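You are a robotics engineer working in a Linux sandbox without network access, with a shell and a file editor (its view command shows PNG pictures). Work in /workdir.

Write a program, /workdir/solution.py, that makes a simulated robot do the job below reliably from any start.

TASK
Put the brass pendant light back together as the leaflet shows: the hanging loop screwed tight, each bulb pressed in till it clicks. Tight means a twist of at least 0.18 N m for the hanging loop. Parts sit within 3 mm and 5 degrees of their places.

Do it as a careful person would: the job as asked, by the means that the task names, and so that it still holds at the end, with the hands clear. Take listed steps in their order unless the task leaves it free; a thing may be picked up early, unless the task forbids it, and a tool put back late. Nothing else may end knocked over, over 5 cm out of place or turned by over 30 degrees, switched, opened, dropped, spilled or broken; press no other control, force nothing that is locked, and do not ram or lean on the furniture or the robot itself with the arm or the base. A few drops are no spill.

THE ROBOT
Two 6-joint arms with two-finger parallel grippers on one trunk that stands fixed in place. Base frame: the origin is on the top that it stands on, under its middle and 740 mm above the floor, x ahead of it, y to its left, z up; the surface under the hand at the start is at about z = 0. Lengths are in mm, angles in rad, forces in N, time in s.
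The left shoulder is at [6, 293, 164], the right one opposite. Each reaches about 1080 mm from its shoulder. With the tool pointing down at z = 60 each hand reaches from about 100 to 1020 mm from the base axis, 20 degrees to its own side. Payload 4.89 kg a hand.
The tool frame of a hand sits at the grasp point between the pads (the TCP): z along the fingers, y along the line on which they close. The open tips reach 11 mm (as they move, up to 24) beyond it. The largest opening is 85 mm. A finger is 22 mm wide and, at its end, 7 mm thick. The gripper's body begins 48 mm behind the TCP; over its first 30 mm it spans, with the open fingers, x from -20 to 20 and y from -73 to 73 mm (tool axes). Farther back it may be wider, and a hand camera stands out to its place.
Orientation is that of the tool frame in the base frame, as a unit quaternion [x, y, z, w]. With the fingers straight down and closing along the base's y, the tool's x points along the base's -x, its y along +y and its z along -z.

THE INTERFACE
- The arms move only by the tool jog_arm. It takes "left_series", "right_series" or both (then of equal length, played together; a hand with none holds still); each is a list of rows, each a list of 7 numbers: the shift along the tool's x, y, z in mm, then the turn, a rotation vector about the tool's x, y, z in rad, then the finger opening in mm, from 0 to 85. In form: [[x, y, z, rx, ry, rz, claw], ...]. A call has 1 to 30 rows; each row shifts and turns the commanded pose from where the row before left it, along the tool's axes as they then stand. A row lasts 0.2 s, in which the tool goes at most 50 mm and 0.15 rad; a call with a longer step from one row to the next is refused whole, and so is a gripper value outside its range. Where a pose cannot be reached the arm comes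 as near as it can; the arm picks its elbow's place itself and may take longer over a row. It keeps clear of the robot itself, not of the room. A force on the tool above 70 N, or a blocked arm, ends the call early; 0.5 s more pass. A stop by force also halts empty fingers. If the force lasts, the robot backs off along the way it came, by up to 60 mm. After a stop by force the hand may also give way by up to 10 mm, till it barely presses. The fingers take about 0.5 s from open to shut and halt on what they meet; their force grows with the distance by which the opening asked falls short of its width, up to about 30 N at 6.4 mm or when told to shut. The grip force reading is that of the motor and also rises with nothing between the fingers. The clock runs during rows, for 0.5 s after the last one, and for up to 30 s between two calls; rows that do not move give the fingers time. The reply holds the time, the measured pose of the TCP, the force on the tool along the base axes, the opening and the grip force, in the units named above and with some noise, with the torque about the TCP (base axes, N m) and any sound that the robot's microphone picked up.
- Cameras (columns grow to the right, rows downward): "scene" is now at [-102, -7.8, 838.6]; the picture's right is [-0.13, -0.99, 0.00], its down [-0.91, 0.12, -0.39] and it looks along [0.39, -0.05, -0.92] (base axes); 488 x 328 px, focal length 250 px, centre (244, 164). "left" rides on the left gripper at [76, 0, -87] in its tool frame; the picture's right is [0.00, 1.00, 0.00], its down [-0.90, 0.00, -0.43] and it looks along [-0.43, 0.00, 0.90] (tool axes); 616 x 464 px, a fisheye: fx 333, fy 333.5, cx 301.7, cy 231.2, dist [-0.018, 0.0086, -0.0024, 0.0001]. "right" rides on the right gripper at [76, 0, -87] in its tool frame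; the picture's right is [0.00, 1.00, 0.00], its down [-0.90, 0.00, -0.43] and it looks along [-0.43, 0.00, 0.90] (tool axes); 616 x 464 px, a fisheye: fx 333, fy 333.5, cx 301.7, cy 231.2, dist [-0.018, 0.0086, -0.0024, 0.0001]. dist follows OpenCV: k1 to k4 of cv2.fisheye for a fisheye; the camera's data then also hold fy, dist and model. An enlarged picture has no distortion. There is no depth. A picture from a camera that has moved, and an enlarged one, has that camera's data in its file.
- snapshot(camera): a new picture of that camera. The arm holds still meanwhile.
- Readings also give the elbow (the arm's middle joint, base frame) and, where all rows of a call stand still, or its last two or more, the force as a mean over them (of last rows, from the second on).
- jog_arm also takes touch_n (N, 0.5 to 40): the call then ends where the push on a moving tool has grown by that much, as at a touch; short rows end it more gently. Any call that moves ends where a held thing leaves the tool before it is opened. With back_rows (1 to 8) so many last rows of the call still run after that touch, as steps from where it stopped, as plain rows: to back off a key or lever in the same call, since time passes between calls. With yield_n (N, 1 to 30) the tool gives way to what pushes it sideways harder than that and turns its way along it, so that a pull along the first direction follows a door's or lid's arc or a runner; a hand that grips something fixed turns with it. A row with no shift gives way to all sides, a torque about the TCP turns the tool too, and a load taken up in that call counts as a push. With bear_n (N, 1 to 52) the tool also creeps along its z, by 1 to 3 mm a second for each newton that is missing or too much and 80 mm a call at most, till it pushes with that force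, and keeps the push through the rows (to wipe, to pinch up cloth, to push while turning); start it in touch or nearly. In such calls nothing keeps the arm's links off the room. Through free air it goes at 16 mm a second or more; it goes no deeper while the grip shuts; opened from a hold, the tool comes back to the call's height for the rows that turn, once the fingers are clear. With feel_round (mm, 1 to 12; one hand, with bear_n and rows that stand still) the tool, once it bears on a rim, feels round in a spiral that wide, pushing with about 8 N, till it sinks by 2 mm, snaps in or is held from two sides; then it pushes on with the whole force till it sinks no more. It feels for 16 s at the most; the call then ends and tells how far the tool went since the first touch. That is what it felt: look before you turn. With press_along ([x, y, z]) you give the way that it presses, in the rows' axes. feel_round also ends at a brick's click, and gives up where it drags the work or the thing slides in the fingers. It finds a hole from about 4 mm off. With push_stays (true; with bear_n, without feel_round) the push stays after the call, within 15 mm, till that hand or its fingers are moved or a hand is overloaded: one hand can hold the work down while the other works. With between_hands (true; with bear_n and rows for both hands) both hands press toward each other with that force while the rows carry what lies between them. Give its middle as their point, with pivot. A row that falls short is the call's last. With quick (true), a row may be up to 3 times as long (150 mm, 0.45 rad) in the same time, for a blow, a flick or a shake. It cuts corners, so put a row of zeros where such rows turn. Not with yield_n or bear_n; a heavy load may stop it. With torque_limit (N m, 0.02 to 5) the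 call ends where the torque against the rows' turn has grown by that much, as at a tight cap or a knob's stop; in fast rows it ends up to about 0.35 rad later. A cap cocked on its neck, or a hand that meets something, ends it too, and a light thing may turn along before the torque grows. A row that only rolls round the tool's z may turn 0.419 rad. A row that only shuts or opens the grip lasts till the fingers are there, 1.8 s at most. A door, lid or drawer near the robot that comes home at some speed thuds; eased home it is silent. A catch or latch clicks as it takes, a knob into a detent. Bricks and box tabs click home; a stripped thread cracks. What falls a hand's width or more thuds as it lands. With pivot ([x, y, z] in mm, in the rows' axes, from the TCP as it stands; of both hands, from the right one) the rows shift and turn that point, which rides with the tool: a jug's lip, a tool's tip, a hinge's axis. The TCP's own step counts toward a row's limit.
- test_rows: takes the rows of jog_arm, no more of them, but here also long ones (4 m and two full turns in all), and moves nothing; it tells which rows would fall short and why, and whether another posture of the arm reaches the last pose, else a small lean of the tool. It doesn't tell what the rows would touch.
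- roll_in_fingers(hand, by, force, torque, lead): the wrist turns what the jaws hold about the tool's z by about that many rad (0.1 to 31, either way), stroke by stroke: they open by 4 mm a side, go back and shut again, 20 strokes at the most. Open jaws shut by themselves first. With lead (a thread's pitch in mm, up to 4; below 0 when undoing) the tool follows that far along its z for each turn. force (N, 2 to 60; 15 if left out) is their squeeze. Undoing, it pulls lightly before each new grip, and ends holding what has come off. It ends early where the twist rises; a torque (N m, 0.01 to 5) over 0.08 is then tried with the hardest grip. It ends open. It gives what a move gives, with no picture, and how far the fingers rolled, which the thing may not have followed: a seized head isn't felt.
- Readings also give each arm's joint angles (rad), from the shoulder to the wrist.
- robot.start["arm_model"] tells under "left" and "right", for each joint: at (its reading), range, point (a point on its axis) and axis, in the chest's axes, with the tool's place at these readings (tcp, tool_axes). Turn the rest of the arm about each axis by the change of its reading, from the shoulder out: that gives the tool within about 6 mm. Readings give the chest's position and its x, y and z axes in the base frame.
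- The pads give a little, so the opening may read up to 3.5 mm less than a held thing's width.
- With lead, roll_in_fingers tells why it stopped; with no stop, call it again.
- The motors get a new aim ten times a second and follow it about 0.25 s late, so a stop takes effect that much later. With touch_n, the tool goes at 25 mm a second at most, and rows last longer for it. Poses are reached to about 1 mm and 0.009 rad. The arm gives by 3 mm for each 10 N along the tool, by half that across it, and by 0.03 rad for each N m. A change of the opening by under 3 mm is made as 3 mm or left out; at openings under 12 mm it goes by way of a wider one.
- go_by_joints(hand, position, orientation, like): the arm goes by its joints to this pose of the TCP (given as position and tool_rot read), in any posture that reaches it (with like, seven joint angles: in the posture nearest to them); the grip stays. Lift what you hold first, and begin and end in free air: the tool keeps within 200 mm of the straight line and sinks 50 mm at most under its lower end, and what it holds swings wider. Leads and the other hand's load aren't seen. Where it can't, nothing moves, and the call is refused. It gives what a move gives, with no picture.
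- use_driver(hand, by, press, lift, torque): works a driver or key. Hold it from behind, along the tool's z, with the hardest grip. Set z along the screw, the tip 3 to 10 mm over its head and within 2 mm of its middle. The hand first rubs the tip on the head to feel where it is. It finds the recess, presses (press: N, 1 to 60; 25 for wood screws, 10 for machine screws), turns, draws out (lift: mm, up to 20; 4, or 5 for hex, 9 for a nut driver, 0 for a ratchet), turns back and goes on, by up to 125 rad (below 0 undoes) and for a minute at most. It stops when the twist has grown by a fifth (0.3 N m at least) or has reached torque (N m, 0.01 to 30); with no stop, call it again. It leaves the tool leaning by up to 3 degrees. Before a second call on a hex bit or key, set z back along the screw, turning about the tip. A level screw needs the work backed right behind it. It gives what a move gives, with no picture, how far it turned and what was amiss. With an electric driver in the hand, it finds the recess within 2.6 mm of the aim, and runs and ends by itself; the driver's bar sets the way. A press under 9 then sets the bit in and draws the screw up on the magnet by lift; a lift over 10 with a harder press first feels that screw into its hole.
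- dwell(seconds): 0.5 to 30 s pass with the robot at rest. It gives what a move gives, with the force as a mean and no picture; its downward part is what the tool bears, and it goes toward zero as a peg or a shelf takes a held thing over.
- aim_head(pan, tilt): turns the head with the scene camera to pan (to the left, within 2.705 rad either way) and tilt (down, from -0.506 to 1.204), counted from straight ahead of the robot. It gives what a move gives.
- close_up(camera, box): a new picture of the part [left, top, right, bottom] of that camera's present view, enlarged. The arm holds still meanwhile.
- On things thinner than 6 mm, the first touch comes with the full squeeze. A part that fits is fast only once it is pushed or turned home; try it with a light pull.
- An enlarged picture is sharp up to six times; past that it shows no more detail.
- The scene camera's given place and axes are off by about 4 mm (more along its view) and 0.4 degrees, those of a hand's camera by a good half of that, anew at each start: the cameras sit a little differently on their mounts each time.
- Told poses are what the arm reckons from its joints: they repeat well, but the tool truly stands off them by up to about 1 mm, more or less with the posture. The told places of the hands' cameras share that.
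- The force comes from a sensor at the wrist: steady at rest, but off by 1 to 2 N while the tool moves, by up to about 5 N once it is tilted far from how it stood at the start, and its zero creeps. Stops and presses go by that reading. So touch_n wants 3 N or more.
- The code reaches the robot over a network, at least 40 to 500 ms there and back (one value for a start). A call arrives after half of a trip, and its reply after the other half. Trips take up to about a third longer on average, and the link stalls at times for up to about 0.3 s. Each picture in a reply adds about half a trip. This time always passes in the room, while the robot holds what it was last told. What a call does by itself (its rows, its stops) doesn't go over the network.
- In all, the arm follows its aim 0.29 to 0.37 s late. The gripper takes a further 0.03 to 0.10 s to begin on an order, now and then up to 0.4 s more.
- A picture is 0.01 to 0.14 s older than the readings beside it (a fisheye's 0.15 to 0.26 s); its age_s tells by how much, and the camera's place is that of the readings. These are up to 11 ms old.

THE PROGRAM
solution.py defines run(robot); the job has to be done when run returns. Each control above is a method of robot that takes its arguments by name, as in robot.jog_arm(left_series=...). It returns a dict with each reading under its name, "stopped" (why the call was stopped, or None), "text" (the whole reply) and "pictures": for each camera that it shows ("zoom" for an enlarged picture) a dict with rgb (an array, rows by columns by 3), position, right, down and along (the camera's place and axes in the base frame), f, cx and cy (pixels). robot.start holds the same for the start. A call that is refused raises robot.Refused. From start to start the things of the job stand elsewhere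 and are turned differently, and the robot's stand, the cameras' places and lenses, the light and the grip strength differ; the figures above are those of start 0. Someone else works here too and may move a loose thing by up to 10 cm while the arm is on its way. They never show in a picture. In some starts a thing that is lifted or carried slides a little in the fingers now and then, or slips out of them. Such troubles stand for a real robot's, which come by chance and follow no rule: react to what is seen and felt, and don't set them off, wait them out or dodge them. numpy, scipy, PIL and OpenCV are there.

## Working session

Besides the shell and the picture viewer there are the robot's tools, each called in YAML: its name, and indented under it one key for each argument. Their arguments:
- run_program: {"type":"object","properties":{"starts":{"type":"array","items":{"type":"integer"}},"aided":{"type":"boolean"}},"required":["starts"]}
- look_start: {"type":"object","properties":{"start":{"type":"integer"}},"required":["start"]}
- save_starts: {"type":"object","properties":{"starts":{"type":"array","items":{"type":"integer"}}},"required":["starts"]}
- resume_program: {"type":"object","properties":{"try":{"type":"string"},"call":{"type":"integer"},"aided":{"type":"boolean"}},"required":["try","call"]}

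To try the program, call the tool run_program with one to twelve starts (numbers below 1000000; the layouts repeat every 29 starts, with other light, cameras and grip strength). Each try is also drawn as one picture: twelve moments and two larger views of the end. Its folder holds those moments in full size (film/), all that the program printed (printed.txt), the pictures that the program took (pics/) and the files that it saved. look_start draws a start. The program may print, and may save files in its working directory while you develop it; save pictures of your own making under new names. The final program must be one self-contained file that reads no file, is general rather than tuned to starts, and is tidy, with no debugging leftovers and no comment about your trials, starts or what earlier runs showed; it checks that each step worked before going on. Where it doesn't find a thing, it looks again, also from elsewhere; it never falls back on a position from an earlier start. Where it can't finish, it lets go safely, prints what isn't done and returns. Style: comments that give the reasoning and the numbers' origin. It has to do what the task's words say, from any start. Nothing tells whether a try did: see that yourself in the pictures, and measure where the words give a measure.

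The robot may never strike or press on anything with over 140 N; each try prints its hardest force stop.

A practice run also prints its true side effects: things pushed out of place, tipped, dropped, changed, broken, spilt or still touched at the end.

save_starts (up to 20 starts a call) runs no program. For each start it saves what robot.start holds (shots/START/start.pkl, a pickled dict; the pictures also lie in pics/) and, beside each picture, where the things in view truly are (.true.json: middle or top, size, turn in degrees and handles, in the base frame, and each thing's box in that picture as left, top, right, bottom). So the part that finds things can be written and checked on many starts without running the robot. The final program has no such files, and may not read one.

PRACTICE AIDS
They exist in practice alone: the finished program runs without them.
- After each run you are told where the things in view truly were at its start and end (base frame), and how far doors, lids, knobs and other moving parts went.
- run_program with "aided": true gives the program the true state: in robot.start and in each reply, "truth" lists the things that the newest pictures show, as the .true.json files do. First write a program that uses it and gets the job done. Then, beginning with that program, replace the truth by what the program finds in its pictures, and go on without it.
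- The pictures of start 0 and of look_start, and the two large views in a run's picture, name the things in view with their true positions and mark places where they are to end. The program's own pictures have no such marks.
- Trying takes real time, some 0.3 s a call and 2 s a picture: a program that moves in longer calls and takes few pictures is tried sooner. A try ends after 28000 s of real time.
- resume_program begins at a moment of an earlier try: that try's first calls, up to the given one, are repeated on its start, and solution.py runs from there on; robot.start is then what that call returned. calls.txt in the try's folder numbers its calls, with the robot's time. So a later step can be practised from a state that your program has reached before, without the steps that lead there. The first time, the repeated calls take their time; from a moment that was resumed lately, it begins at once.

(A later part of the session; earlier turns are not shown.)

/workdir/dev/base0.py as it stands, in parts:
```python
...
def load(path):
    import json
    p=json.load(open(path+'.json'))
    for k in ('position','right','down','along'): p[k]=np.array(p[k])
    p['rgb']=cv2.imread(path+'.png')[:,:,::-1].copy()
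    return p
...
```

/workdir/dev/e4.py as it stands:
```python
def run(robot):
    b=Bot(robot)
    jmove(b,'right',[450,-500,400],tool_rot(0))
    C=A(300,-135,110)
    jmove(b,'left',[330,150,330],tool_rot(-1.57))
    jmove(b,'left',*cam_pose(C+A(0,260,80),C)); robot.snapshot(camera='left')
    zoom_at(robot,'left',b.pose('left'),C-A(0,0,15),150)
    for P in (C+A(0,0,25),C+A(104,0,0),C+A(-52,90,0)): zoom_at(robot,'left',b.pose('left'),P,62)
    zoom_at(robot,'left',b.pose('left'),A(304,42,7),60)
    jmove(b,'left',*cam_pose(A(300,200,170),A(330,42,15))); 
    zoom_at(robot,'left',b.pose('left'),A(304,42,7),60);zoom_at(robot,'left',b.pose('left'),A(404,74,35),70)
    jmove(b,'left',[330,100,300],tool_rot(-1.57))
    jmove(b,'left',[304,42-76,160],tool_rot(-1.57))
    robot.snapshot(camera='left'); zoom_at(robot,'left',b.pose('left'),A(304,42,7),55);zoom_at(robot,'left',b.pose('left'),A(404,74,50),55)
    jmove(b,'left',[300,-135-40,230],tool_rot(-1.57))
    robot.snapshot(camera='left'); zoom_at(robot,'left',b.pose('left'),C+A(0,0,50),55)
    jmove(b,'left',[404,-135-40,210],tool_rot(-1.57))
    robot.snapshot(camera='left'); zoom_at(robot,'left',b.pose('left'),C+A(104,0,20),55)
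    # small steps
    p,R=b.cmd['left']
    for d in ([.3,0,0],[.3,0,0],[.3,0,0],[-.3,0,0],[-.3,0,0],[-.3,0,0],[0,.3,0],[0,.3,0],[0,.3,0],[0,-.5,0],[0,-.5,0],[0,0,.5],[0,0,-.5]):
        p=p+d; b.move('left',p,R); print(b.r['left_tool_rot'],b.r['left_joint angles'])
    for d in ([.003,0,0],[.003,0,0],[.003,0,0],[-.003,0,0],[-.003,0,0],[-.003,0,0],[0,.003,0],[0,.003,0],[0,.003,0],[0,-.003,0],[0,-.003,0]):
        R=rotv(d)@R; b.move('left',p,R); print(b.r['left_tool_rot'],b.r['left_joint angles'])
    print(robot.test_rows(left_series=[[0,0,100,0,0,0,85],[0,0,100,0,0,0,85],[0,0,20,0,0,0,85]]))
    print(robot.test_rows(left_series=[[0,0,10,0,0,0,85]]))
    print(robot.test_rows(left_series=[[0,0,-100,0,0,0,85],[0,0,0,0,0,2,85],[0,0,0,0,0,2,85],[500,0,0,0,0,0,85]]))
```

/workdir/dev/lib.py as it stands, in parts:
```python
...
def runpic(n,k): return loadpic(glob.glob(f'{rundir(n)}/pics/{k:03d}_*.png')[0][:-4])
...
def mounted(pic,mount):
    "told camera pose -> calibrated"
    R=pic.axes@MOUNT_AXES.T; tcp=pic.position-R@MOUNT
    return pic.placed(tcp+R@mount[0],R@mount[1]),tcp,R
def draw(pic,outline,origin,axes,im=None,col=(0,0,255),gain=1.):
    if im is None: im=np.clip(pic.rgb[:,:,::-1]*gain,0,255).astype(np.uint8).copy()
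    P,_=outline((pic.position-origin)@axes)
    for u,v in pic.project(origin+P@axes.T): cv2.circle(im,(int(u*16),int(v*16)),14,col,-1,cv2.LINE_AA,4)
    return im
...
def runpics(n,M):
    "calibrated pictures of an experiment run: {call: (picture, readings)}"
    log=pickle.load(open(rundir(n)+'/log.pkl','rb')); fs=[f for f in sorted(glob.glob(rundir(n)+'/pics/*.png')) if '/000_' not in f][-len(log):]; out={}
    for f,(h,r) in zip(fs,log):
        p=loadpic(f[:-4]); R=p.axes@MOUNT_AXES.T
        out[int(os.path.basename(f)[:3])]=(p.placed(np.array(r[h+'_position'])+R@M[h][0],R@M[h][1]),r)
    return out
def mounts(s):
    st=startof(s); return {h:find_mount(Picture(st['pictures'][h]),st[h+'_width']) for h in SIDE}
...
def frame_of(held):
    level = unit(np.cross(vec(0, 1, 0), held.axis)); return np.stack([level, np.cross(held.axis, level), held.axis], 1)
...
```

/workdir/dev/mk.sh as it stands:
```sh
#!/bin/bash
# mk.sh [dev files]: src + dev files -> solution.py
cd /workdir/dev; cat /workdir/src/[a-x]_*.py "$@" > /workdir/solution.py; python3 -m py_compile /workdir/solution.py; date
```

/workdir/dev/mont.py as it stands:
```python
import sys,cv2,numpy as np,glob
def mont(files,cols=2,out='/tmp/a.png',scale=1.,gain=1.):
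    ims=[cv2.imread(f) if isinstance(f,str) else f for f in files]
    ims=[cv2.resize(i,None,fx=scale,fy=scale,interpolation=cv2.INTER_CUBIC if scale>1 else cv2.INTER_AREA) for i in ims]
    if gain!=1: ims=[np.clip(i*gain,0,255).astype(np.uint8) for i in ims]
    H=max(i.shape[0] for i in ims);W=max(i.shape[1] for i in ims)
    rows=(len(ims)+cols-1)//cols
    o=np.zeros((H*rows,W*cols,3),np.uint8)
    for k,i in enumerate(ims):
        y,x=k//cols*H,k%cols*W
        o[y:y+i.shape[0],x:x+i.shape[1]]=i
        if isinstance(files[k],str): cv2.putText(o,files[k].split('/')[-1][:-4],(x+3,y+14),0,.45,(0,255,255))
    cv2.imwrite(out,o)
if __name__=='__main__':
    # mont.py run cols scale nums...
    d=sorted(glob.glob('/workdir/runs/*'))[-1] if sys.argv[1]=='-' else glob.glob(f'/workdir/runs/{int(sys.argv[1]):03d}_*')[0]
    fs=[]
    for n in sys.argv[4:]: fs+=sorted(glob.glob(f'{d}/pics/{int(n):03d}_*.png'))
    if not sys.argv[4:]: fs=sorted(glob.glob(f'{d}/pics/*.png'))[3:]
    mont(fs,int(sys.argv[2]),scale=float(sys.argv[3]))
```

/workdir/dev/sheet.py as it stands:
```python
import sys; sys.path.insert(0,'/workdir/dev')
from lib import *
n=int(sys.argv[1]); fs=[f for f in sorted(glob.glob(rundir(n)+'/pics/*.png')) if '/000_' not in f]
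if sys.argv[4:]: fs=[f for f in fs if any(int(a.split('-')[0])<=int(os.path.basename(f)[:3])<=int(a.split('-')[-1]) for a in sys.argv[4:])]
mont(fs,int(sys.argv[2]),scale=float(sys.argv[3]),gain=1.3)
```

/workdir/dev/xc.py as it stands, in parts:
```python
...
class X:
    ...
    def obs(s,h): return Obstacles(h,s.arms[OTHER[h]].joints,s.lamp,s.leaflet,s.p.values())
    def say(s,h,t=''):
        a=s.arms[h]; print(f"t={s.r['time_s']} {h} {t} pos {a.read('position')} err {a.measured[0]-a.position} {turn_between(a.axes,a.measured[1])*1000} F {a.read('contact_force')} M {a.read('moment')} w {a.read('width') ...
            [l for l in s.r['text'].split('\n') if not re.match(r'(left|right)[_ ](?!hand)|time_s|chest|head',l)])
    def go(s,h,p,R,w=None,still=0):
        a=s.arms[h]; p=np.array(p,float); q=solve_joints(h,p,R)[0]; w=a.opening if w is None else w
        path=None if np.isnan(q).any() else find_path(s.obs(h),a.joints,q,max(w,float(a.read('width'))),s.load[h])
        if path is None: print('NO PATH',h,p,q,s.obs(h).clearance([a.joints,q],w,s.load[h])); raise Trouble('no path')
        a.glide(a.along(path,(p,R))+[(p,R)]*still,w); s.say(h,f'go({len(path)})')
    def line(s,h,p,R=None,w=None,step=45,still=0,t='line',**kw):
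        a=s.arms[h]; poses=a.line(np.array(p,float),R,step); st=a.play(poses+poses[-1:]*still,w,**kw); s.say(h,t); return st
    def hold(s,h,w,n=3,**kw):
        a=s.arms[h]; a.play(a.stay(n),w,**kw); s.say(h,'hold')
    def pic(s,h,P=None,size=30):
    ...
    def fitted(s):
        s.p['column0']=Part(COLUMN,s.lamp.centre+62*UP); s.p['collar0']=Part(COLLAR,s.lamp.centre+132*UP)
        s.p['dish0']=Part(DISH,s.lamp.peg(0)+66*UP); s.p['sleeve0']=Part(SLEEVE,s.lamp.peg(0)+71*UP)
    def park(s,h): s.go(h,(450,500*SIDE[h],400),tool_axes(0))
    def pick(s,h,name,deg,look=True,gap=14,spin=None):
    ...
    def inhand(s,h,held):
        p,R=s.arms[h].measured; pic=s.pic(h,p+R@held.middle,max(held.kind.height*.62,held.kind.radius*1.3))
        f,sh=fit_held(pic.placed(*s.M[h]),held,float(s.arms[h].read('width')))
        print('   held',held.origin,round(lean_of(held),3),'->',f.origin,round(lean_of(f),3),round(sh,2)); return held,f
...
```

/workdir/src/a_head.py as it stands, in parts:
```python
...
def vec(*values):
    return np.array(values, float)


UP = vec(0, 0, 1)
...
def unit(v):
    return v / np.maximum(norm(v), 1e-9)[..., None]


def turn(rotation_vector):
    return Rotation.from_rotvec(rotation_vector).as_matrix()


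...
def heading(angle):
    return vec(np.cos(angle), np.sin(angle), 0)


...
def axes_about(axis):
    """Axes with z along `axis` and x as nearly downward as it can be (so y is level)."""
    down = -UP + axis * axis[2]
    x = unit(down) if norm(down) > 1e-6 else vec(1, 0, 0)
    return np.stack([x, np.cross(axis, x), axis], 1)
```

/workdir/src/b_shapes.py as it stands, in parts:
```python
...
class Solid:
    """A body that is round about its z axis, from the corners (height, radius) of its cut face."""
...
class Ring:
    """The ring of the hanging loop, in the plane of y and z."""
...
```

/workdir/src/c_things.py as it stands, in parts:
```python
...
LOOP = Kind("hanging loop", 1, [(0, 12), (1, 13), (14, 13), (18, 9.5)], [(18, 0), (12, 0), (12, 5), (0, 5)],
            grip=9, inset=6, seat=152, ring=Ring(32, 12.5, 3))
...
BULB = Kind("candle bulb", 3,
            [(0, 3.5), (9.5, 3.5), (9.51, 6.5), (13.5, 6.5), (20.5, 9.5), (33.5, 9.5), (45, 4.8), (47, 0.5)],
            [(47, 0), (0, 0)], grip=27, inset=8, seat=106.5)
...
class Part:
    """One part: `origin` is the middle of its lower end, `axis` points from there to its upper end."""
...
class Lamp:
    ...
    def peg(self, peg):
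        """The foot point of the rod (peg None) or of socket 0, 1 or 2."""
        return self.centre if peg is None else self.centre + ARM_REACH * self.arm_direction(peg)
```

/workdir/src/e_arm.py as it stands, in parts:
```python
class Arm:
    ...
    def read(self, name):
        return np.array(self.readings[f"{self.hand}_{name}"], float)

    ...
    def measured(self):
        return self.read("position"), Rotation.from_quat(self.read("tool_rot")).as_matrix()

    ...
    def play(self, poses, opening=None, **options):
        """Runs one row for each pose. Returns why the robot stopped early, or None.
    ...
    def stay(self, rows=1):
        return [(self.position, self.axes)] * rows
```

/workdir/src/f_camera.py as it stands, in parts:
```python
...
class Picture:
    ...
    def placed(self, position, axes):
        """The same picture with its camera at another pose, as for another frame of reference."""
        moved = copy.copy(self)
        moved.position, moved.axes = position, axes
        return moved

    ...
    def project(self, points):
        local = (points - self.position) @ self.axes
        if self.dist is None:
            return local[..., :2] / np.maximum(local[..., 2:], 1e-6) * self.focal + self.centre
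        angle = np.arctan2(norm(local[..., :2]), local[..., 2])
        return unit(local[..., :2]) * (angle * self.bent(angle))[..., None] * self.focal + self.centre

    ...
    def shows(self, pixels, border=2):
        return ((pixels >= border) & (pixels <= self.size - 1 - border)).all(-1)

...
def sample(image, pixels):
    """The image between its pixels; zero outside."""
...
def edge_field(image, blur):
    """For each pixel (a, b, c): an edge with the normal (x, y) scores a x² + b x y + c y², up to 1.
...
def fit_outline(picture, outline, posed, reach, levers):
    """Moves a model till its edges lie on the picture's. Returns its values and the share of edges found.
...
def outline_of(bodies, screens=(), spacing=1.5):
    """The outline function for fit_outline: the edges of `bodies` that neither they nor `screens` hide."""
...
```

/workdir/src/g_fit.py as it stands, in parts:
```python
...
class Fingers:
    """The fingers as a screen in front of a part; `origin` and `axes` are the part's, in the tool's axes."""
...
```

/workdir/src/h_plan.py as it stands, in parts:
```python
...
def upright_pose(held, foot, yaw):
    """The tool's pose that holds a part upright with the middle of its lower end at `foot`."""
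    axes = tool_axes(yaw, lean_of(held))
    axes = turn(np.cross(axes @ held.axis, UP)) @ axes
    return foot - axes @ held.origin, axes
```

View /tmp/a.png

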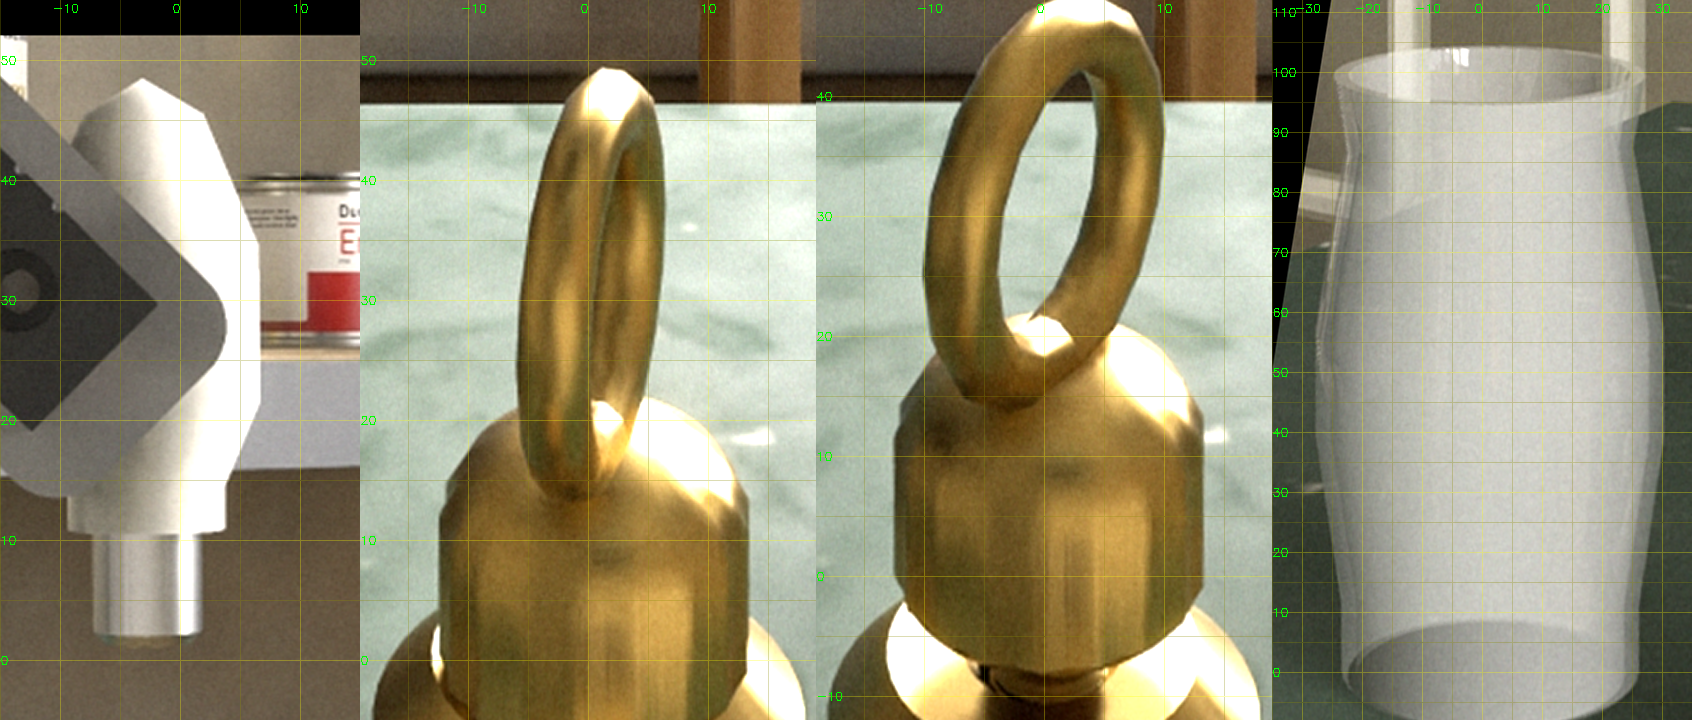

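```bash
cd /workdir/dev; cat > refine.py <<'E'
import sys; sys.path.insert(0,'/workdir/dev')
from lib import *
M=mounts(11); RP={n:runpics(n,M) for n in (10,11,12,13,14)}
def W(run,k,h='left'):
    return RP[run][k][0] if run in RP else mounted(runpic(run,k),M[h])[0]
I=np.eye(3)
def table(p,c,z=0,freez=False): return dict(p=p,posed=lambda v:(vec(c[0]+v[0],c[1]+v[1],z+(v[2] if freez else 0)),I),lev=(1,1,1)[:2+freez],scr=[])
def held(run,k,h,o,w,lean=0,free=1):
    p=runpic(run,k).placed(*M[h]); F0=frame_of(Part(BULB,o,vec(-np.sin(lean),0,-np.cos(lean))))
    return dict(p=p,posed=lambda v:(vec(o[0]+v[0],v[1],o[2]+(v[2] if free>1 else 0)),turn(vec(0,v[3] if free>1 else 0,0))@F0),lev=(1,1,1,20)[:2 if free==1 else 4],scr=[Fingers(w,vec(*o),F0)])
def side(run,k,h,o,lean=0):
    p,r=RP[run][k]; pos=np.array(r[h+'_position']); R=Rotation.from_quat(r[h+'_tool_rot']).as_matrix(); O=pos+R@vec(*o); u=np.cross(unit((O-p.position)*vec(1,1,0)),UP)
    return dict(p=p,posed=lambda v:(O+v[0]*u+v[1]*UP,turn(v[2]*np.cross(u,UP))),lev=(1,1,20),scr=[Fingers(r[h+'_width'],vec(*o),R.T)])
def lie(p,c,head,H,rise=0.,roll=False):
    def posed(v):
        ax=heading(np.radians(head)+v[2])*np.cos(rise)+UP*np.sin(rise); F=axes_about(ax)@turn(UP*(v[3] if roll else 0)); return vec(c[0]+v[0],c[1]+v[1],c[2])-ax*H/2,F
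    return dict(p=p,posed=posed,lev=(1,1,20,12)[:3+roll],scr=[])
def onrod(p,z,yaw): return dict(p=p,posed=lambda v:(vec(299.7+v[0],-130.6+v[1],z),turn(UP*(np.radians(yaw)+v[2]))),lev=(1,1,12),scr=[])
def refine(name,make,x,obs,fixed=(),sweeps=4,show=6):
    x=np.array(x,float)
    for o in obs: o['v']=np.zeros(len(o['lev'])); o['F']=edge_field(o['p'].rgb,2.0)
    def score(x):
        b=make(x); t=0
        for o in obs:
            O,A=o['posed'](o['v']); P,D=outline_of(b,o['scr'],1.0)((o['p'].position-O)@A); uv=o['p'].project(O+P@A.T); a,c=unit(o['p'].project(O+(P+.1*D)@A.T)-uv).T
            t+=((sample(o['F'],uv)*np.stack([c*c,-a*c,a*a],1)).sum(1)-.08)[o['p'].shows(uv)].sum()
        return t
    def poses(r):
        for o in obs:
            v0=o['v']; v,o['s']=fit_outline(o['p'],outline_of(make(x),o['scr']),lambda v:o['posed'](v0+v),r/np.array(o['lev']),o['lev']); o['v']=v0+v
    poses(3); print(name,'start',np.array([o['s'] for o in obs]))
    for it in range(sweeps):
        for i in range(len(x)):
            if i in fixed: continue
            ds=np.array([0,-.1,.1,-.25,.25,-.5,.5,-.9,.9]) if it<2 else np.array([0,-.06,.06,-.15,.15,-.3,.3]); e=np.eye(len(x))[i]
            x=x+e*ds[np.argmax([score(x+e*d) for d in ds])]
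        poses(.8)
    print(name,list(map(float,x.round(2))),np.array([o['s'] for o in obs])); print('   ',[o['v'].round(2).tolist() for o in obs],flush=True)
    for k,o in enumerate(obs[:show]): cv2.imwrite(f'/tmp/ref_{name}_{k}.png',draw(o['p'],outline_of(make(x),o['scr']),*o['posed'](o['v']),gain=1.3))
S0=(404.6,-130.9); C0=(299.7,-130.9)
for n in sys.argv[1:]:
  if n=='column': refine(n,lambda x:[Solid((0,x[0]),(x[1],x[0]),(x[2],x[3]),(x[4],x[5]),(x[6],x[7]),(x[8],x[7]),(x[9],x[10]),(x[11],x[12]),(x[13],x[12]),(x[13],x[14]),(x[13]-x[14]+x[15],x[15]),(1.2,x[15]),(0,x[14]))],[16,5,9,12.7,15,19,23,22,33,43,18.5,52,12.5,70,6.7,5.5],
    [held(10,9,'left',(.1,0,74.7),25.1),side(10,17,'left',(0,0,74.7)),table(W(8,13),(404,74)),table(W(10,3),(404,74)),table(W(8,19),(404,74)),table(W(10,29),C0,62),table(W(10,40),C0,62),held(10,14,'left',(.1,0,74.7),25.1)])
  if n=='collar': refine(n,lambda x:[Solid((0,x[0]),(x[1],x[2]),(x[3]-x[1],x[2]),(x[3],x[0]),(x[3],x[4]),(x[3]-x[4]+x[5],x[5]),(x[4]-x[5],x[5]),(0,x[4]))],[12.6,5.3,17.8,20,6.7,5.5],
    [held(10,38,'left',(-.5,0,24.9),36),side(10,45,'left',(-.5,0,24.9)),table(W(10,32),(420,144)),table(W(7,139),(420,144)),held(10,43,'left',(-.5,0,24.9),36),side(10,51,'left',(-.5,0,24.9))])
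  if n=='dish': refine(n,lambda x:[Solid((0,x[0]),(x[1],x[2]),(x[3],x[2]),(x[3],x[4]),(x[5],x[6]),(x[7],x[8]),(0,x[8]))],[27.3,2,29.3,14,26.7,5,26.3,4.5,9],
    [held(10,66,'left',(0,0,21),58.7),table(W(8,12),(304,42)),table(W(8,18),(304,42)),side(10,73,'left',(0,0,21)),table(W(10,60),(304,42)),table(W(7,102),(182,233)),held(10,71,'left',(0,0,21),58.7),table(W(10,81),S0,66)])
  if n=='sleeve': refine(n,lambda x:[Solid((0,x[0]-x[3]),(x[3],x[0]),(x[1]-x[3],x[0]),(x[1],x[0]-x[3]),(x[1],x[2]),(0,x[2]))],[12.2,45,9.4,.5],
    [held(10,90,'left',(-.4,0,46),24.4),table(W(7,78,'right'),(454,-273)),side(10,97,'left',(-.4,0,46)),table(W(10,84),(288,149)),held(10,95,'left',(-.4,0,46),24.4),table(W(14,209),S0,71,True)])
  if n=='bulb': refine(n,lambda x:[Solid((0,x[0]-x[1]),(x[1],x[0]),(x[2],x[0]),(x[2]+.01,x[3]),(x[4],x[3]),(x[5],x[6]),(x[7],x[6]),(x[8],x[9]),(x[10],0),(0,0))],[4.5,1,9.5,6.5,13.3,20.3,9.5,33.3,44.3,5,47.3],
    [held(14,205,'right',(14.1,0,37.3),18.8,.785,2),held(14,208,'right',(14.1,0,37.3),18.8,.785,2),side(14,212,'right',(14.1,0,37.3)),lie(W(14,187),(351,-365,9.5),175,47),lie(W(14,200),(560,-520,9.5),300,47),held(14,192,'right',(-27,0,16.2),18.8,-1.571,2),lie(W(7,8,'right'),(351,-365,9.5),175,47)])
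  if n=='loop': refine(n,lambda x:[Solid((0,x[0]),(x[1],x[0]),(x[2],x[3]),(x[2],0),(12,0),(12,x[4]),(0,x[4])),Ring(x[5],x[6],x[7])],[13,13.5,18,9.5,5.5,32,12.5,3],
    [lie(W(11,113),(150,-179,9.3),-168,48,-.3,True),lie(W(11,127),(560,-520,9.3),300,48,-.3,True),onrod(W(12,153),159,-33+90),onrod(W(13,176),152,165),onrod(W(13,159),159,-33+90),lie(W(7,33,'right'),(150,-179,9.3),-168,48,-.3,True),lie(W(8,9),(150,-179,9.3),-168,48,-.3,True)])
  if n=='shade': refine(n,lambda x:[Solid((0,x[0]),(x[1],x[0]),(x[2],x[3]),(x[4],x[3]),(x[5],x[6]),(x[7],x[8]),(x[7],x[8]-x[9]),(x[5],x[6]-x[9]),(x[4],x[3]-x[9]),(x[2],x[3]-x[9]),(x[1],x[0]-x[9]),(0,x[0]-x[9]))],[24.5,14,38,29,58,86,24,100,25.8,2],
    [held(7,64,'right',(0,0,69),57.8),table(W(7,58,'right'),(468,-426)),table(W(8,8),(529,-290)),table(W(8,8),(468,-426)),table(W(8,7),(336,-256))])
  if n=='socket': refine(n,lambda x:[Solid((x[0],0),(x[0],x[1]),(x[2],x[1]),(x[2],x[3]),(x[4]-x[5],x[3]),(x[4],x[3]-x[5]),(x[4],x[6]),(x[4]-x[6]+x[7],x[7]),(105,x[7]),(105,0))],[63,17,66,8.4,116,1,5.9,4.9],
    [table(W(8,26),S0),table(W(10,68),S0),table(W(8,8),S0),table(W(8,9),(247,-40)),table(W(10,81),S0),table(W(8,7),(247,-222))])
  if n=='rod': refine(n,lambda x:[Solid((45,0),(45,x[0]),(x[1],x[0]),(x[2],x[3]),(x[2],x[4]),(x[5]-x[6],x[4]),(x[5],x[7]),(x[5],0))],[27,55,62,16,5,160,1.5,4.2],
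    [table(W(8,23),C0),table(W(10,12),C0),table(W(8,7),C0),table(W(8,6),C0),table(W(10,14),C0)])
E
(python3 refine.py column collar dish bulb > /tmp/r1.txt 2>&1 &  python3 refine.py sleeve loop shade socket rod > /tmp/r2.txt 2>&1; wait); cat /tmp/r1.txt /tmp/r2.txt
```

```text
column start [0.48 0.38 0.35 0.5  0.4  0.4  0.48 0.51]
column [16.0, 5.54, 7.73, 12.7, 13.94, 18.9, 22.06, 21.9, 31.85, 42.54, 17.6, 50.88, 13.0, 70.1, 6.7, 5.44] [0.73 0.5  0.54 0.8  0.72 0.56 0.66 0.67]
    [[0.07, 0.18], [-0.11, 0.62, 0.0], [-1.22, -0.59], [-0.25, 0.28], [-1.26, -1.31], [-0.07, 1.56], [0.25, 0.25], [0.14, 0.09]]
collar start [0.35 0.37 0.44 0.44 0.36 0.4 ]
collar [13.0, 5.05, 18.0, 20.1, 6.7, 5.44] [0.69 0.68 0.72 0.71 0.66 0.66]
    [[-0.88, 0.2], [-0.27, 0.37, -0.01], [0.51, 0.34], [-0.09, -0.67], [-0.85, 0.16], [-0.03, 0.22, -0.01]]
dish start [0.45 0.59 0.52 0.71 0.48 0.61 0.46 0.51]
dish [27.18, 2.16, 29.4, 14.25, 26.84, 5.45, 25.35, 4.1, 8.94] [0.71 0.69 0.84 0.67 0.82 0.79 0.68 0.64]
    [[0.21, 0.18], [-0.41, 0.35], [-0.9, -1.1], [-0.31, 0.65, -0.0], [-0.06, 0.64], [-0.59, -0.54], [0.24, 0.14], [-0.22, 1.02]]
bulb start [0.59 0.47 0.62 0.7  0.7  0.67 0.7 ]
bulb [3.6, 0.71, 9.56, 6.54, 13.15, 20.14, 9.56, 33.05, 44.24, 5.0, 47.14] [0.6  0.43 0.57 0.75 0.79 0.55 0.76]
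    [[-0.32, 0.15, -0.6, 0.01], [-1.23, -0.09, 1.57, 0.04], [0.03, 1.06, 0.01], [0.69, 0.47, 0.0], [-3.38, -3.44, -0.0], [-0.9, 0.15, 0.13, -0.04], [0.62, 1.34, 0.0]]
sleeve start [0.48 0.64 0.58 0.53 0.5  0.6 ]
sleeve [12.2, 44.9, 9.9, 0.5] [0.61 0.73 0.57 0.64 0.59 0.77]
    [[-0.42, 0.15], [0.88, 1.36], [-0.34, 0.62, 0.01], [0.38, 0.46], [-0.45, 0.1], [-0.01, 0.91, -0.26]]
loop start [0.36 0.34 0.41 0.24 0.42 0.38 0.4 ]
loop [12.9, 13.5, 17.88, 9.25, 7.01, 32.1, 12.76, 2.88] [0.39 0.36 0.46 0.23 0.41 0.42 0.44]
    [[0.78, 0.05, 0.01, 0.09], [-1.06, 3.15, -0.03, -0.22], [1.3, 0.4, -0.0], [-1.83, 0.5, -0.13], [1.06, 0.38, -0.01], [1.5, 0.17, -0.0, -0.01], [0.61, -1.62, 0.03, 0.01]]
shade start [0.41 0.48 0.55 0.52 0.6 ]
shade [24.5, 13.75, 38.9, 28.84, 58.4, 87.28, 24.06, 99.74, 25.86, 2.31] [0.57 0.66 0.59 0.55 0.66]
    [[-0.1, 0.17], [0.27, 0.52], [-0.52, -1.53], [-0.53, -2.03], [-0.25, -1.74]]
socket start [0.55 0.58 0.59 0.62 0.32 0.56]
socket [62.88, 16.9, 66.0, 8.5, 116.0, 1.0, 5.74, 4.86] [0.65 0.64 0.6  0.65 0.31 0.56]
    [[-0.5, -0.32], [0.31, 0.5], [-0.44, 0.12], [-0.15, -0.19], [-0.12, -2.6], [-0.25, -0.31]]
rod start [0.47 0.41 0.43 0.42 0.42]
rod [27.0, 54.2, 62.5, 16.3, 5.0, 159.0, 1.0, 3.86] [0.45 0.33 0.39 0.43 0.36]
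    [[-0.38, -0.21], [-0.94, 0.69], [-0.31, -3.21], [-0.41, 1.1], [-0.31, -2.06]]
```

```bash
cd /workdir/dev; python3 -c "
from mont import mont
mont(['/tmp/ref_%s.png'%n for n in 'bulb_0 bulb_2 bulb_4 sleeve_0 loop_0 loop_2 rod_0 rod_1'.split()],4,scale=.75)"
```

```text
(no output)
```

View /tmp/a.png

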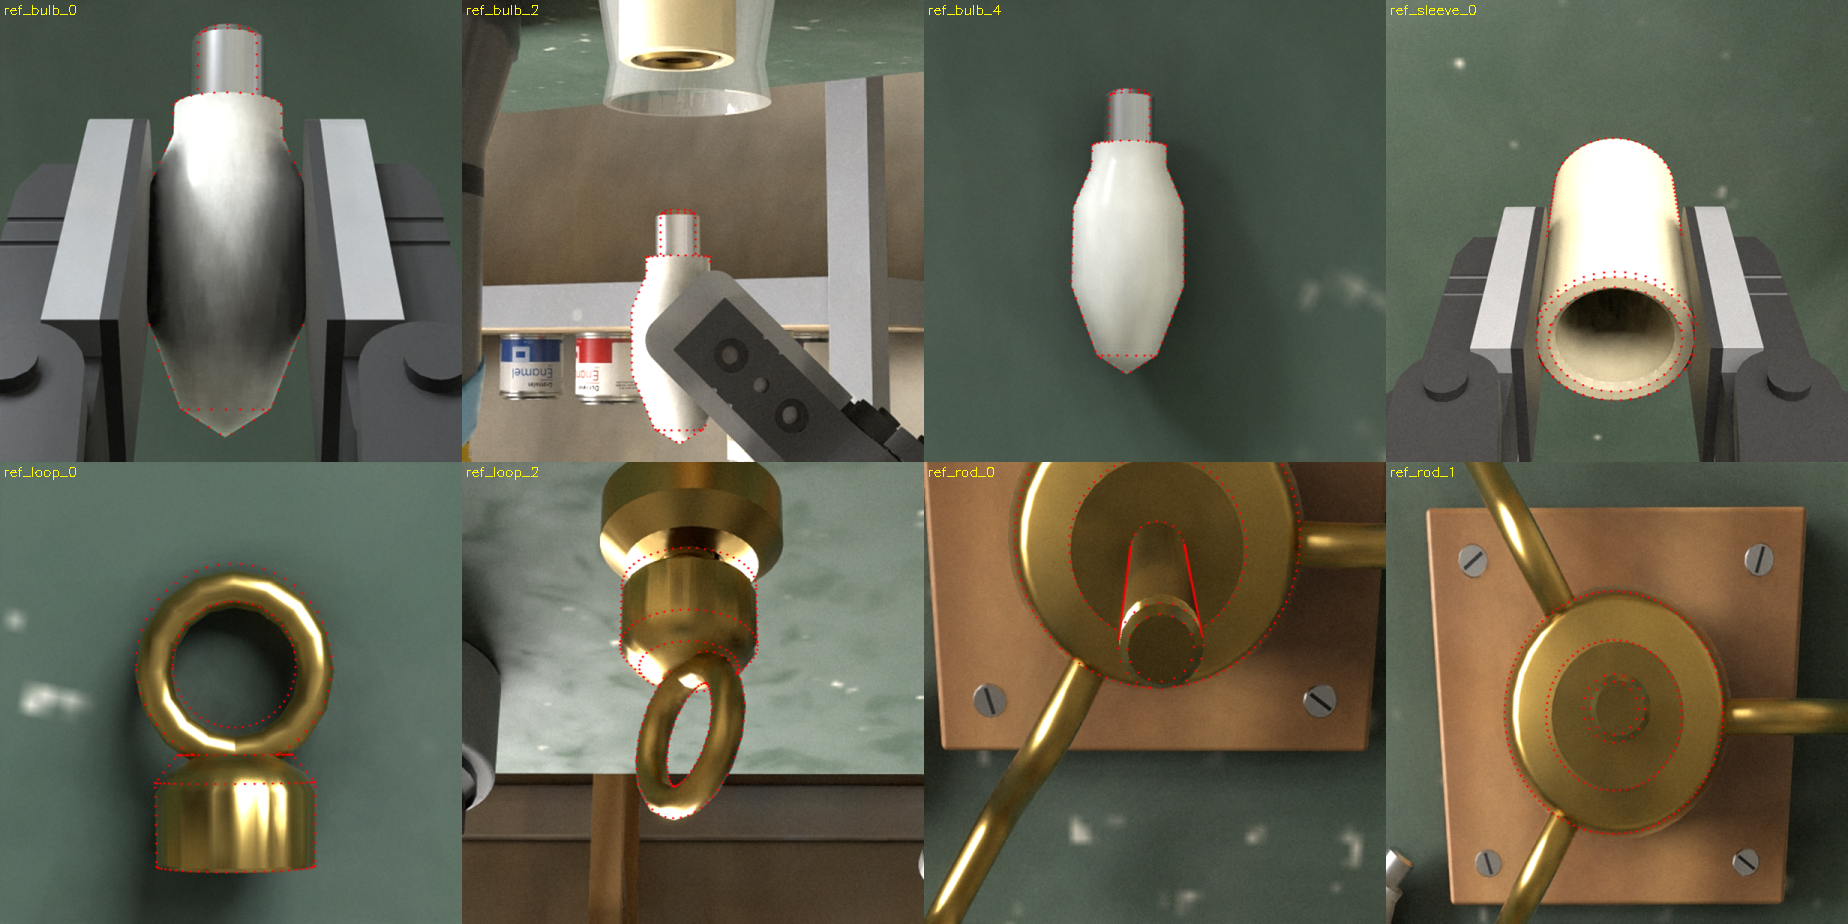

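```bash
cd /workdir/dev; python3 - <<'E'
s=open('refine.py').read()
s=s.replace("[Solid((0,x[0]-x[3]),(x[3],x[0]),(x[1]-x[3],x[0]),(x[1],x[0]-x[3]),(x[1],x[2]),(0,x[2]))],[12.2,45,9.4,.5]","[Solid((0,x[3]),(x[4],x[0]),(x[1]-x[4],x[0]),(x[1],x[3]),(x[1],x[2]),(x[1]-x[2]+x[5],x[5]),(x[2]-x[5],x[5]),(0,x[2]))],[12.2,44.5,9.9,11.5,.7,9]")
s=s.replace("[13,13.5,18,9.5,5.5,32,12.5,3]","[13,13.5,18,9,5.5,30.5,12.5,3]").replace("[27,55,62,16,5,160,1.5,4.2]","[26.5,54,62,15.5,5,160,1.5,4.2]")
open('refine.py','w').write(s)
E
python3 refine.py sleeve loop rod; cat > x5.py <<'E'
def run(robot):
    x=X(robot); x.fitted(); h='right'; o='left'; C=x.lamp.centre+vec(.4,.2,0); a=x.arms[h]
    x.p['loop']=Part(LOOP,C+152*UP); del x.p['bulb2']
    held=Part(BULB,(14.1,0,37.3),(-.707,0,-.707)); S=vec(404.6,-130.8,116); best=np.radians(150)
    p,R=upright_pose(held,S+3*UP,best); x.line(h,p,R,still=2); x.pic(o,S+10*UP,30); x.pic(h,S+5*UP,25)
    def bot(): print('   bottom',a.measured[0]+a.measured[1]@held.origin, a.read('mean force') if h+'_mean force' in x.r else '')
    x.line(h,p-18*UP,step=2,touch_n=6,t='down6'); bot(); x.pic(o,S+10*UP,30)
    for i in range(10):
        x.line(h,a.position-1*UP,still=3,t='push'); bot()
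        if 'click' in x.r['text'] or a.read('contact_force')[2]>32: break
    x.pic(o,S+10*UP,30)
    x.line(h,a.position+1*UP,still=3,t='ease'); bot()
    x.hold(h,36); x.pic(o,S+10*UP,30); x.line(h,a.position-60*R[:,2]); x.pic(o,S+10*UP,30)
E
./mk.sh xc.py x5.py
```

```text
sleeve start [0.53 0.73 0.44 0.71 0.53 0.58]
sleeve [12.2, 44.5, 9.9, 11.7, 0.45, 8.94] [0.64 0.78 0.58 0.74 0.59 0.73]
    [[-0.75, 0.12], [1.01, 1.38], [-0.34, 0.74, 0.01], [0.37, 0.44], [-0.68, 0.09], [0.06, 0.86, 0.18]]
loop start [0.36 0.33 0.46 0.23 0.42 0.41 0.45]
loop [12.9, 14.55, 16.85, 9.99, 5.9, 30.85, 12.72, 2.94] [0.35 0.4  0.5  0.22 0.41 0.48 0.47]
    [[1.25, -1.56, 0.0, 0.34], [0.36, 0.43, -0.03, -0.15], [-1.42, 0.41, -0.02], [-1.83, 0.5, 0.09], [1.06, 0.41, -0.01], [0.4, 0.07, -0.0, 0.0], [-0.49, -1.07, 0.01, 0.01]]
rod start [0.46 0.42 0.44 0.42 0.47]
rod [26.0, 53.05, 61.45, 16.0, 5.06, 158.55, 2.56, 3.95] [0.56 0.6  0.42 0.44 0.5 ]
    [[-0.36, -0.61], [0.07, 0.73], [-0.31, -6.36], [-0.41, -1.1], [-0.31, 0.34]]
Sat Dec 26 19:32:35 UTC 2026
```

resume_program:
  try: "014_start11"
  call: 171
  aided: true

```text
start 11: the program ran to its end; ended at 480 s after 21 calls; force stops 0; side effects: none; picture: runs/015_start11/film.png
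truly, at the start (base frame, mm): amber glass dish middle [304.0, 42.0, 7.0], turned -57.0 degrees; candle sleeve middle [454.0, -273.0, 22.0], turned 76.0 degrees; frosted glass shade middle [529.0, -290.0, 50.0], turned 14.0 degrees; amber glass dish middle [167.0, 53.0, 7.0], turned -117.0 degrees; candle sleeve middle [338.0, 248.0, 22.0], turned -133.0 degrees; frosted glass shade middle [336.0, -256.0, 50.0], turned -21.0 degrees; amber glass dish middle [182.0, 233.0, 7.0], turned 157.0 degrees; candle sleeve middle [288.0, 149.0, 22.0], turned -129.0 degrees; frosted glass shade middle [468.0, -426.0, 50.0], turned 144.0 degrees; blue glass column middle [404.0, 74.0, 35.0], turned 150.0 degrees; brass collar middle [420.0, 144.0, 10.0], turned -44.0 degrees; candle bulb middle [449.0, -335.0, 10.0], turned 51.0 degrees; candle bulb middle [221.0, -184.0, 10.0], turned 49.0 degrees; candle bulb middle [351.0, -365.0, 10.0], turned -5.0 degrees; hanging loop middle [150.0, -179.0, 9.0], turned -78.0 degrees; leaflet middle [599.0, 170.0, 133.0], turned -90.0 degrees
truly, at the end (base frame, mm): amber glass dish middle [405.0, -131.0, 73.0], turned -148.0 degrees; candle sleeve middle [454.0, -273.0, 22.0], turned 76.0 degrees; frosted glass shade middle [529.0, -290.0, 50.0], turned 14.0 degrees; amber glass dish middle [167.0, 53.0, 7.0], turned -117.0 degrees; candle sleeve middle [338.0, 248.0, 22.0], turned -133.0 degrees; frosted glass shade middle [336.0, -256.0, 50.0], turned -21.0 degrees; amber glass dish middle [182.0, 233.0, 7.0], turned 157.0 degrees; candle sleeve middle [405.0, -130.0, 93.0], turned 139.0 degrees; frosted glass shade middle [468.0, -426.0, 50.0], turned 144.0 degrees; blue glass column middle [300.0, -131.0, 97.0], turned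 60.0 degrees; brass collar middle [300.0, -131.0, 142.0], turned -135.0 degrees; candle bulb middle [449.0, -335.0, 10.0], turned 51.0 degrees; candle bulb middle [221.0, -184.0, 10.0], turned 49.0 degrees; candle bulb middle [405.0, -130.0, 131.0], turned 15.0 degrees; hanging loop middle [300.0, -130.0, 176.0], turned 155.0 degrees; leaflet middle [599.0, 170.0, 133.0], turned -90.0 degrees
 []
   bottom [ 405.34 -130.28  107.96] [-1.11  0.08  3.85]
t=462.7 right push pos [ 419.8 -138.5  144.2] err [ 0.2 -0.1  1.8] [-0.95 -3.57  0.39] F [-1.6 -0.1  7. ] M [ 0.02 -0.07 -0.01] w 18.8 g 26.9 stop None []
   bottom [ 405.48 -130.36  107.89] [-1.56  0.03  7.15]
t=464.2 right push pos [ 419.7 -138.4  144.1] err [0.1 0.  2.7] [-0.95 -3.57  0.39] F [-0.5 -0.5 10.3] M [ 0.02 -0.08 -0.02] w 18.8 g 26.8 stop None []
   bottom [ 405.38 -130.26  107.79] [-0.3  -0.48 10.22]
t=465.7 right push pos [ 420.1 -138.4  144. ] err [0.5 0.  3.6] [ 0.56 -6.57  0.32] F [-2.3  0.1 13.6] M [0.04 0.05 0.01] w 18.8 g 26.6 stop None []
   bottom [ 405.71 -130.16  107.74] [-2.34 -0.16 13.5 ]
t=467.2 right push pos [ 419.6 -138.4  143. ] err [0.  0.  3.6] [ 0.1  -4.24 -2.13] F [-2.3  0.2 14. ] M [ 0.06 -0.02 -0.01] w 18.8 g 26.6 stop None ['heard: snap']
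   bottom [ 405.29 -130.19  106.7 ] [-2.2  -0.01 14.26]
t=468.8 right push pos [ 419.6 -138.6  143. ] err [ 0.  -0.2  4.6] [  3.86 -10.05  -0.48] F [-3.5  2.8 17.4] M [ 0.13  0.01 -0.06] w 18.8 g 26.5 stop None []
   bottom [ 405.17 -130.18  106.79] [-3.36  2.55 16.94]
t=470.3 right push pos [ 419.7 -138.6  142.9] err [ 0.1 -0.2  5.5] [  3.86 -10.05  -0.48] F [-4.2  2.9 20.6] M [ 0.17  0.1  -0.07] w 18.8 g 27.0 stop None []
   bottom [ 405.27 -130.18  106.69] [-3.97  2.95 20.36]
t=471.8 right push pos [ 419.8 -138.6  142.9] err [ 0.2 -0.2  6.5] [  0.38 -13.34  -1.14] F [-4.7  2.9 24.4] M [ 0.19  0.16 -0.03] w 18.8 g 26.6 stop None []
   bottom [ 405.2  -130.23  106.75] [-4.58  2.98 23.81]
t=473.3 right push pos [ 419.8 -138.6  142.8] err [ 0.2 -0.2  7.4] [  1.89 -16.34  -1.21] F [-5.3  3.  27.5] M [0.19 0.24 0.03] w 18.8 g 26.3 stop None []
   bottom [ 405.14 -130.12  106.7 ] [-5.31  2.97 27.35]
t=474.8 right push pos [ 419.8 -138.7  142.8] err [ 0.2 -0.3  8.4] [  2.63 -16.14   0.58] F [-3.6  2.2 30. ] M [ 0.24  0.25 -0.06] w 18.8 g 26.6 stop None []
   bottom [ 405.15 -130.22  106.7 ] [-3.48  2.33 29.99]
t=476.6 right ease pos [ 419.7 -138.7  142.7] err [ 0.1 -0.3  7.3] [  4.89 -14.84  -0.35] F [-2.8  2.3 26.5] M [ 0.24  0.26 -0.06] w 18.8 g 26.7 stop None []
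   bottom [ 405.14 -130.16  106.57] [-2.91  2.31 26.7 ]
t=478.5 right hold pos [ 419.7 -138.6  142.8] err [ 0.1 -0.2  7.4] [  4.89 -14.84  -0.35] F [-1.2 -0.6  0.3] M [ 0.01 -0.18 -0.08] w 35.6 g 0.0 stop None []
t=479.8 right line pos [ 455.9 -159.9  177.7] err [-0.44 -0.29 -0.13] [-1.05  0.67  2.53] F [-1.1 -0.1  0. ] M [-0.03 -0.16 -0.04] w 35.6 g 0.0 stop None []
```

```bash
cd /workdir/dev; head -6 ../runs/015_start11/printed.txt | cut -c1-200; python3 sheet.py 15 6 .5; tail -3 ../runs/015_start11/calls.txt
```

```text
t=456.7 right line pos [ 419.1 -139.   155.5] err [0.29 0.   0.15] [-2.96  4.2  -4.1 ] F [-1.1  0.4  0.1] M [-0.09 -0.16  0.02] w 18.8 g 27.0 stop None []
t=459.5 right down6 pos [ 419.6 -138.4  144.4] err [0. 0. 0.] [0. 0. 0.] F [-0.6  0.2  1.4] M [-0.02 -0.15  0.  ] w 18.8 g 26.8 stop stopped in row 8 (right hand): the force on the tool changed by as 
   bottom [ 405.41 -130.29  108.03] [-0.78  0.09 -0.05]
t=461.2 right push pos [ 419.6 -138.4  144.3] err [0.  0.  0.9] [-0.47 -1.79  0.2 ] F [-0.9  0.1  3.7] M [ 0.   -0.08  0.01] w 18.8 g 26.8 stop None []
   bottom [ 405.34 -130.28  107.96] [-1.11  0.08  3.85]
t=462.7 right push pos [ 419.8 -138.5  144.2] err [ 0.2 -0.1  1.8] [-0.95 -3.57  0.39] F [-1.6 -0.1  7. ] M [ 0.02 -0.07 -0.01] w 18.8 g 26.9 stop None []
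190 478.6 s close_up
191 479.8 s jog_arm
192 479.9 s close_up
```

View /tmp/a.png

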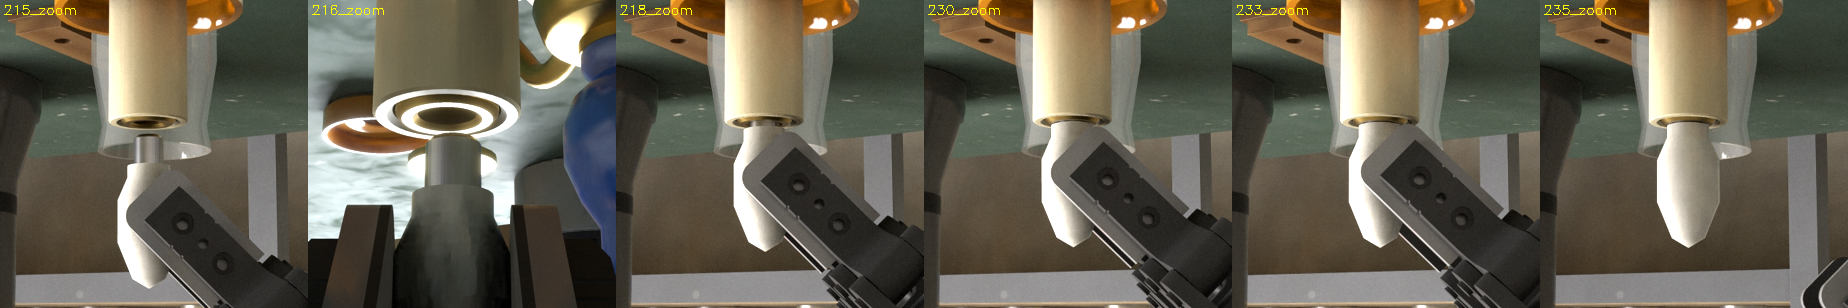

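```bash
cd /workdir/dev; sed -i 's/stop {s.r.get(.stopped.)}"/stop {str(s.r.get("stopped"))[:17]}"/; s/\[l for l in s.r\[/[l[:150] for l in s.r[/; s/time_s|chest|head/time_s|chest|head |stopped in/' xc.py; cat > x6.py <<'E'
def run(robot):
    x=X(robot); x.fitted(); h='left'; o='right'; C=x.lamp.centre+vec(.4,.2,0); a=x.arms[h]
    x.p['loop']=Part(LOOP,C+152*UP); x.p['bulb2']=Part(BULB,x.lamp.peg(0)+107*UP)
    x.park(o); S=vec(247.2,-39.9,116)
    def bot(): print('   bottom',a.measured[0]+a.measured[1]@held.origin-S)
    for name in ('dish1','sleeve2'):
        held,f=x.pick(h,name,0,spin=0.)
        p,R=upright_pose(held,S+40*UP,-2.0); x.go(h,p+R[:,0]*-76,R,still=2); x.pic(h,S,25); x.go(h,p,R)
        for e in (vec(0,0,0),vec(1,0,0),vec(0,-1,0),vec(1.6,0,0),vec(0,1.6,0),vec(-2.3,0,0)):
            print('offset',e)
            p,R=upright_pose(held,S+4*UP+e,-2.0); x.line(h,p,R,still=2); bot()
            x.line(h,p-20*UP,step=4,touch_n=14,t='down'); bot(); x.hold(h,0,2); x.line(h,p+6*UP,R,step=10)
        for e in (vec(3,0,0),):
            print('feel',e)
            p,R=upright_pose(held,S+2*UP+e,-2.0); x.line(h,p,R,still=2); bot()
            a.play(a.stay(3),bear_n=10,feel_round=5); x.say(h,'feel'); a.position,a.axes=a.measured; bot()
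        x.inhand(h,held)
        x.line(h,a.position-60*UP,step=5,touch_n=10,t='down'); bot(); x.hold(h,held.kind.width+16); x.load[h]=None; x.line(h,a.position+100*UP)
        x.p[name]=Part(held.kind,x.lamp.peg(1)+held.kind.seat*UP)
    x.park(h); h='right'; a=x.arms[h]; S=vec(404.6,-130.8,116)
    held,f=x.pick(h,'shade0',0,spin=0.)
    p,R=upright_pose(held,S+55*UP,0.); x.go(h,p+R[:,0]*-76,R,still=2); x.pic(h,S,35); x.go(h,p,R,still=2); x.inhand(h,held); x.pic(h)
    x.line(h,p-110*UP,step=5,touch_n=6,t='down'); bot(); x.hold(h,75); x.load[h]=None; x.line(h,a.position+110*UP,still=2); x.pic(h,S,60)
    x.line(h,a.position-76*R[:,0],still=2); x.pic(h,S+40*UP,40)
E
./mk.sh xc.py x6.py
```

```text
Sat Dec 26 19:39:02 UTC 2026
```

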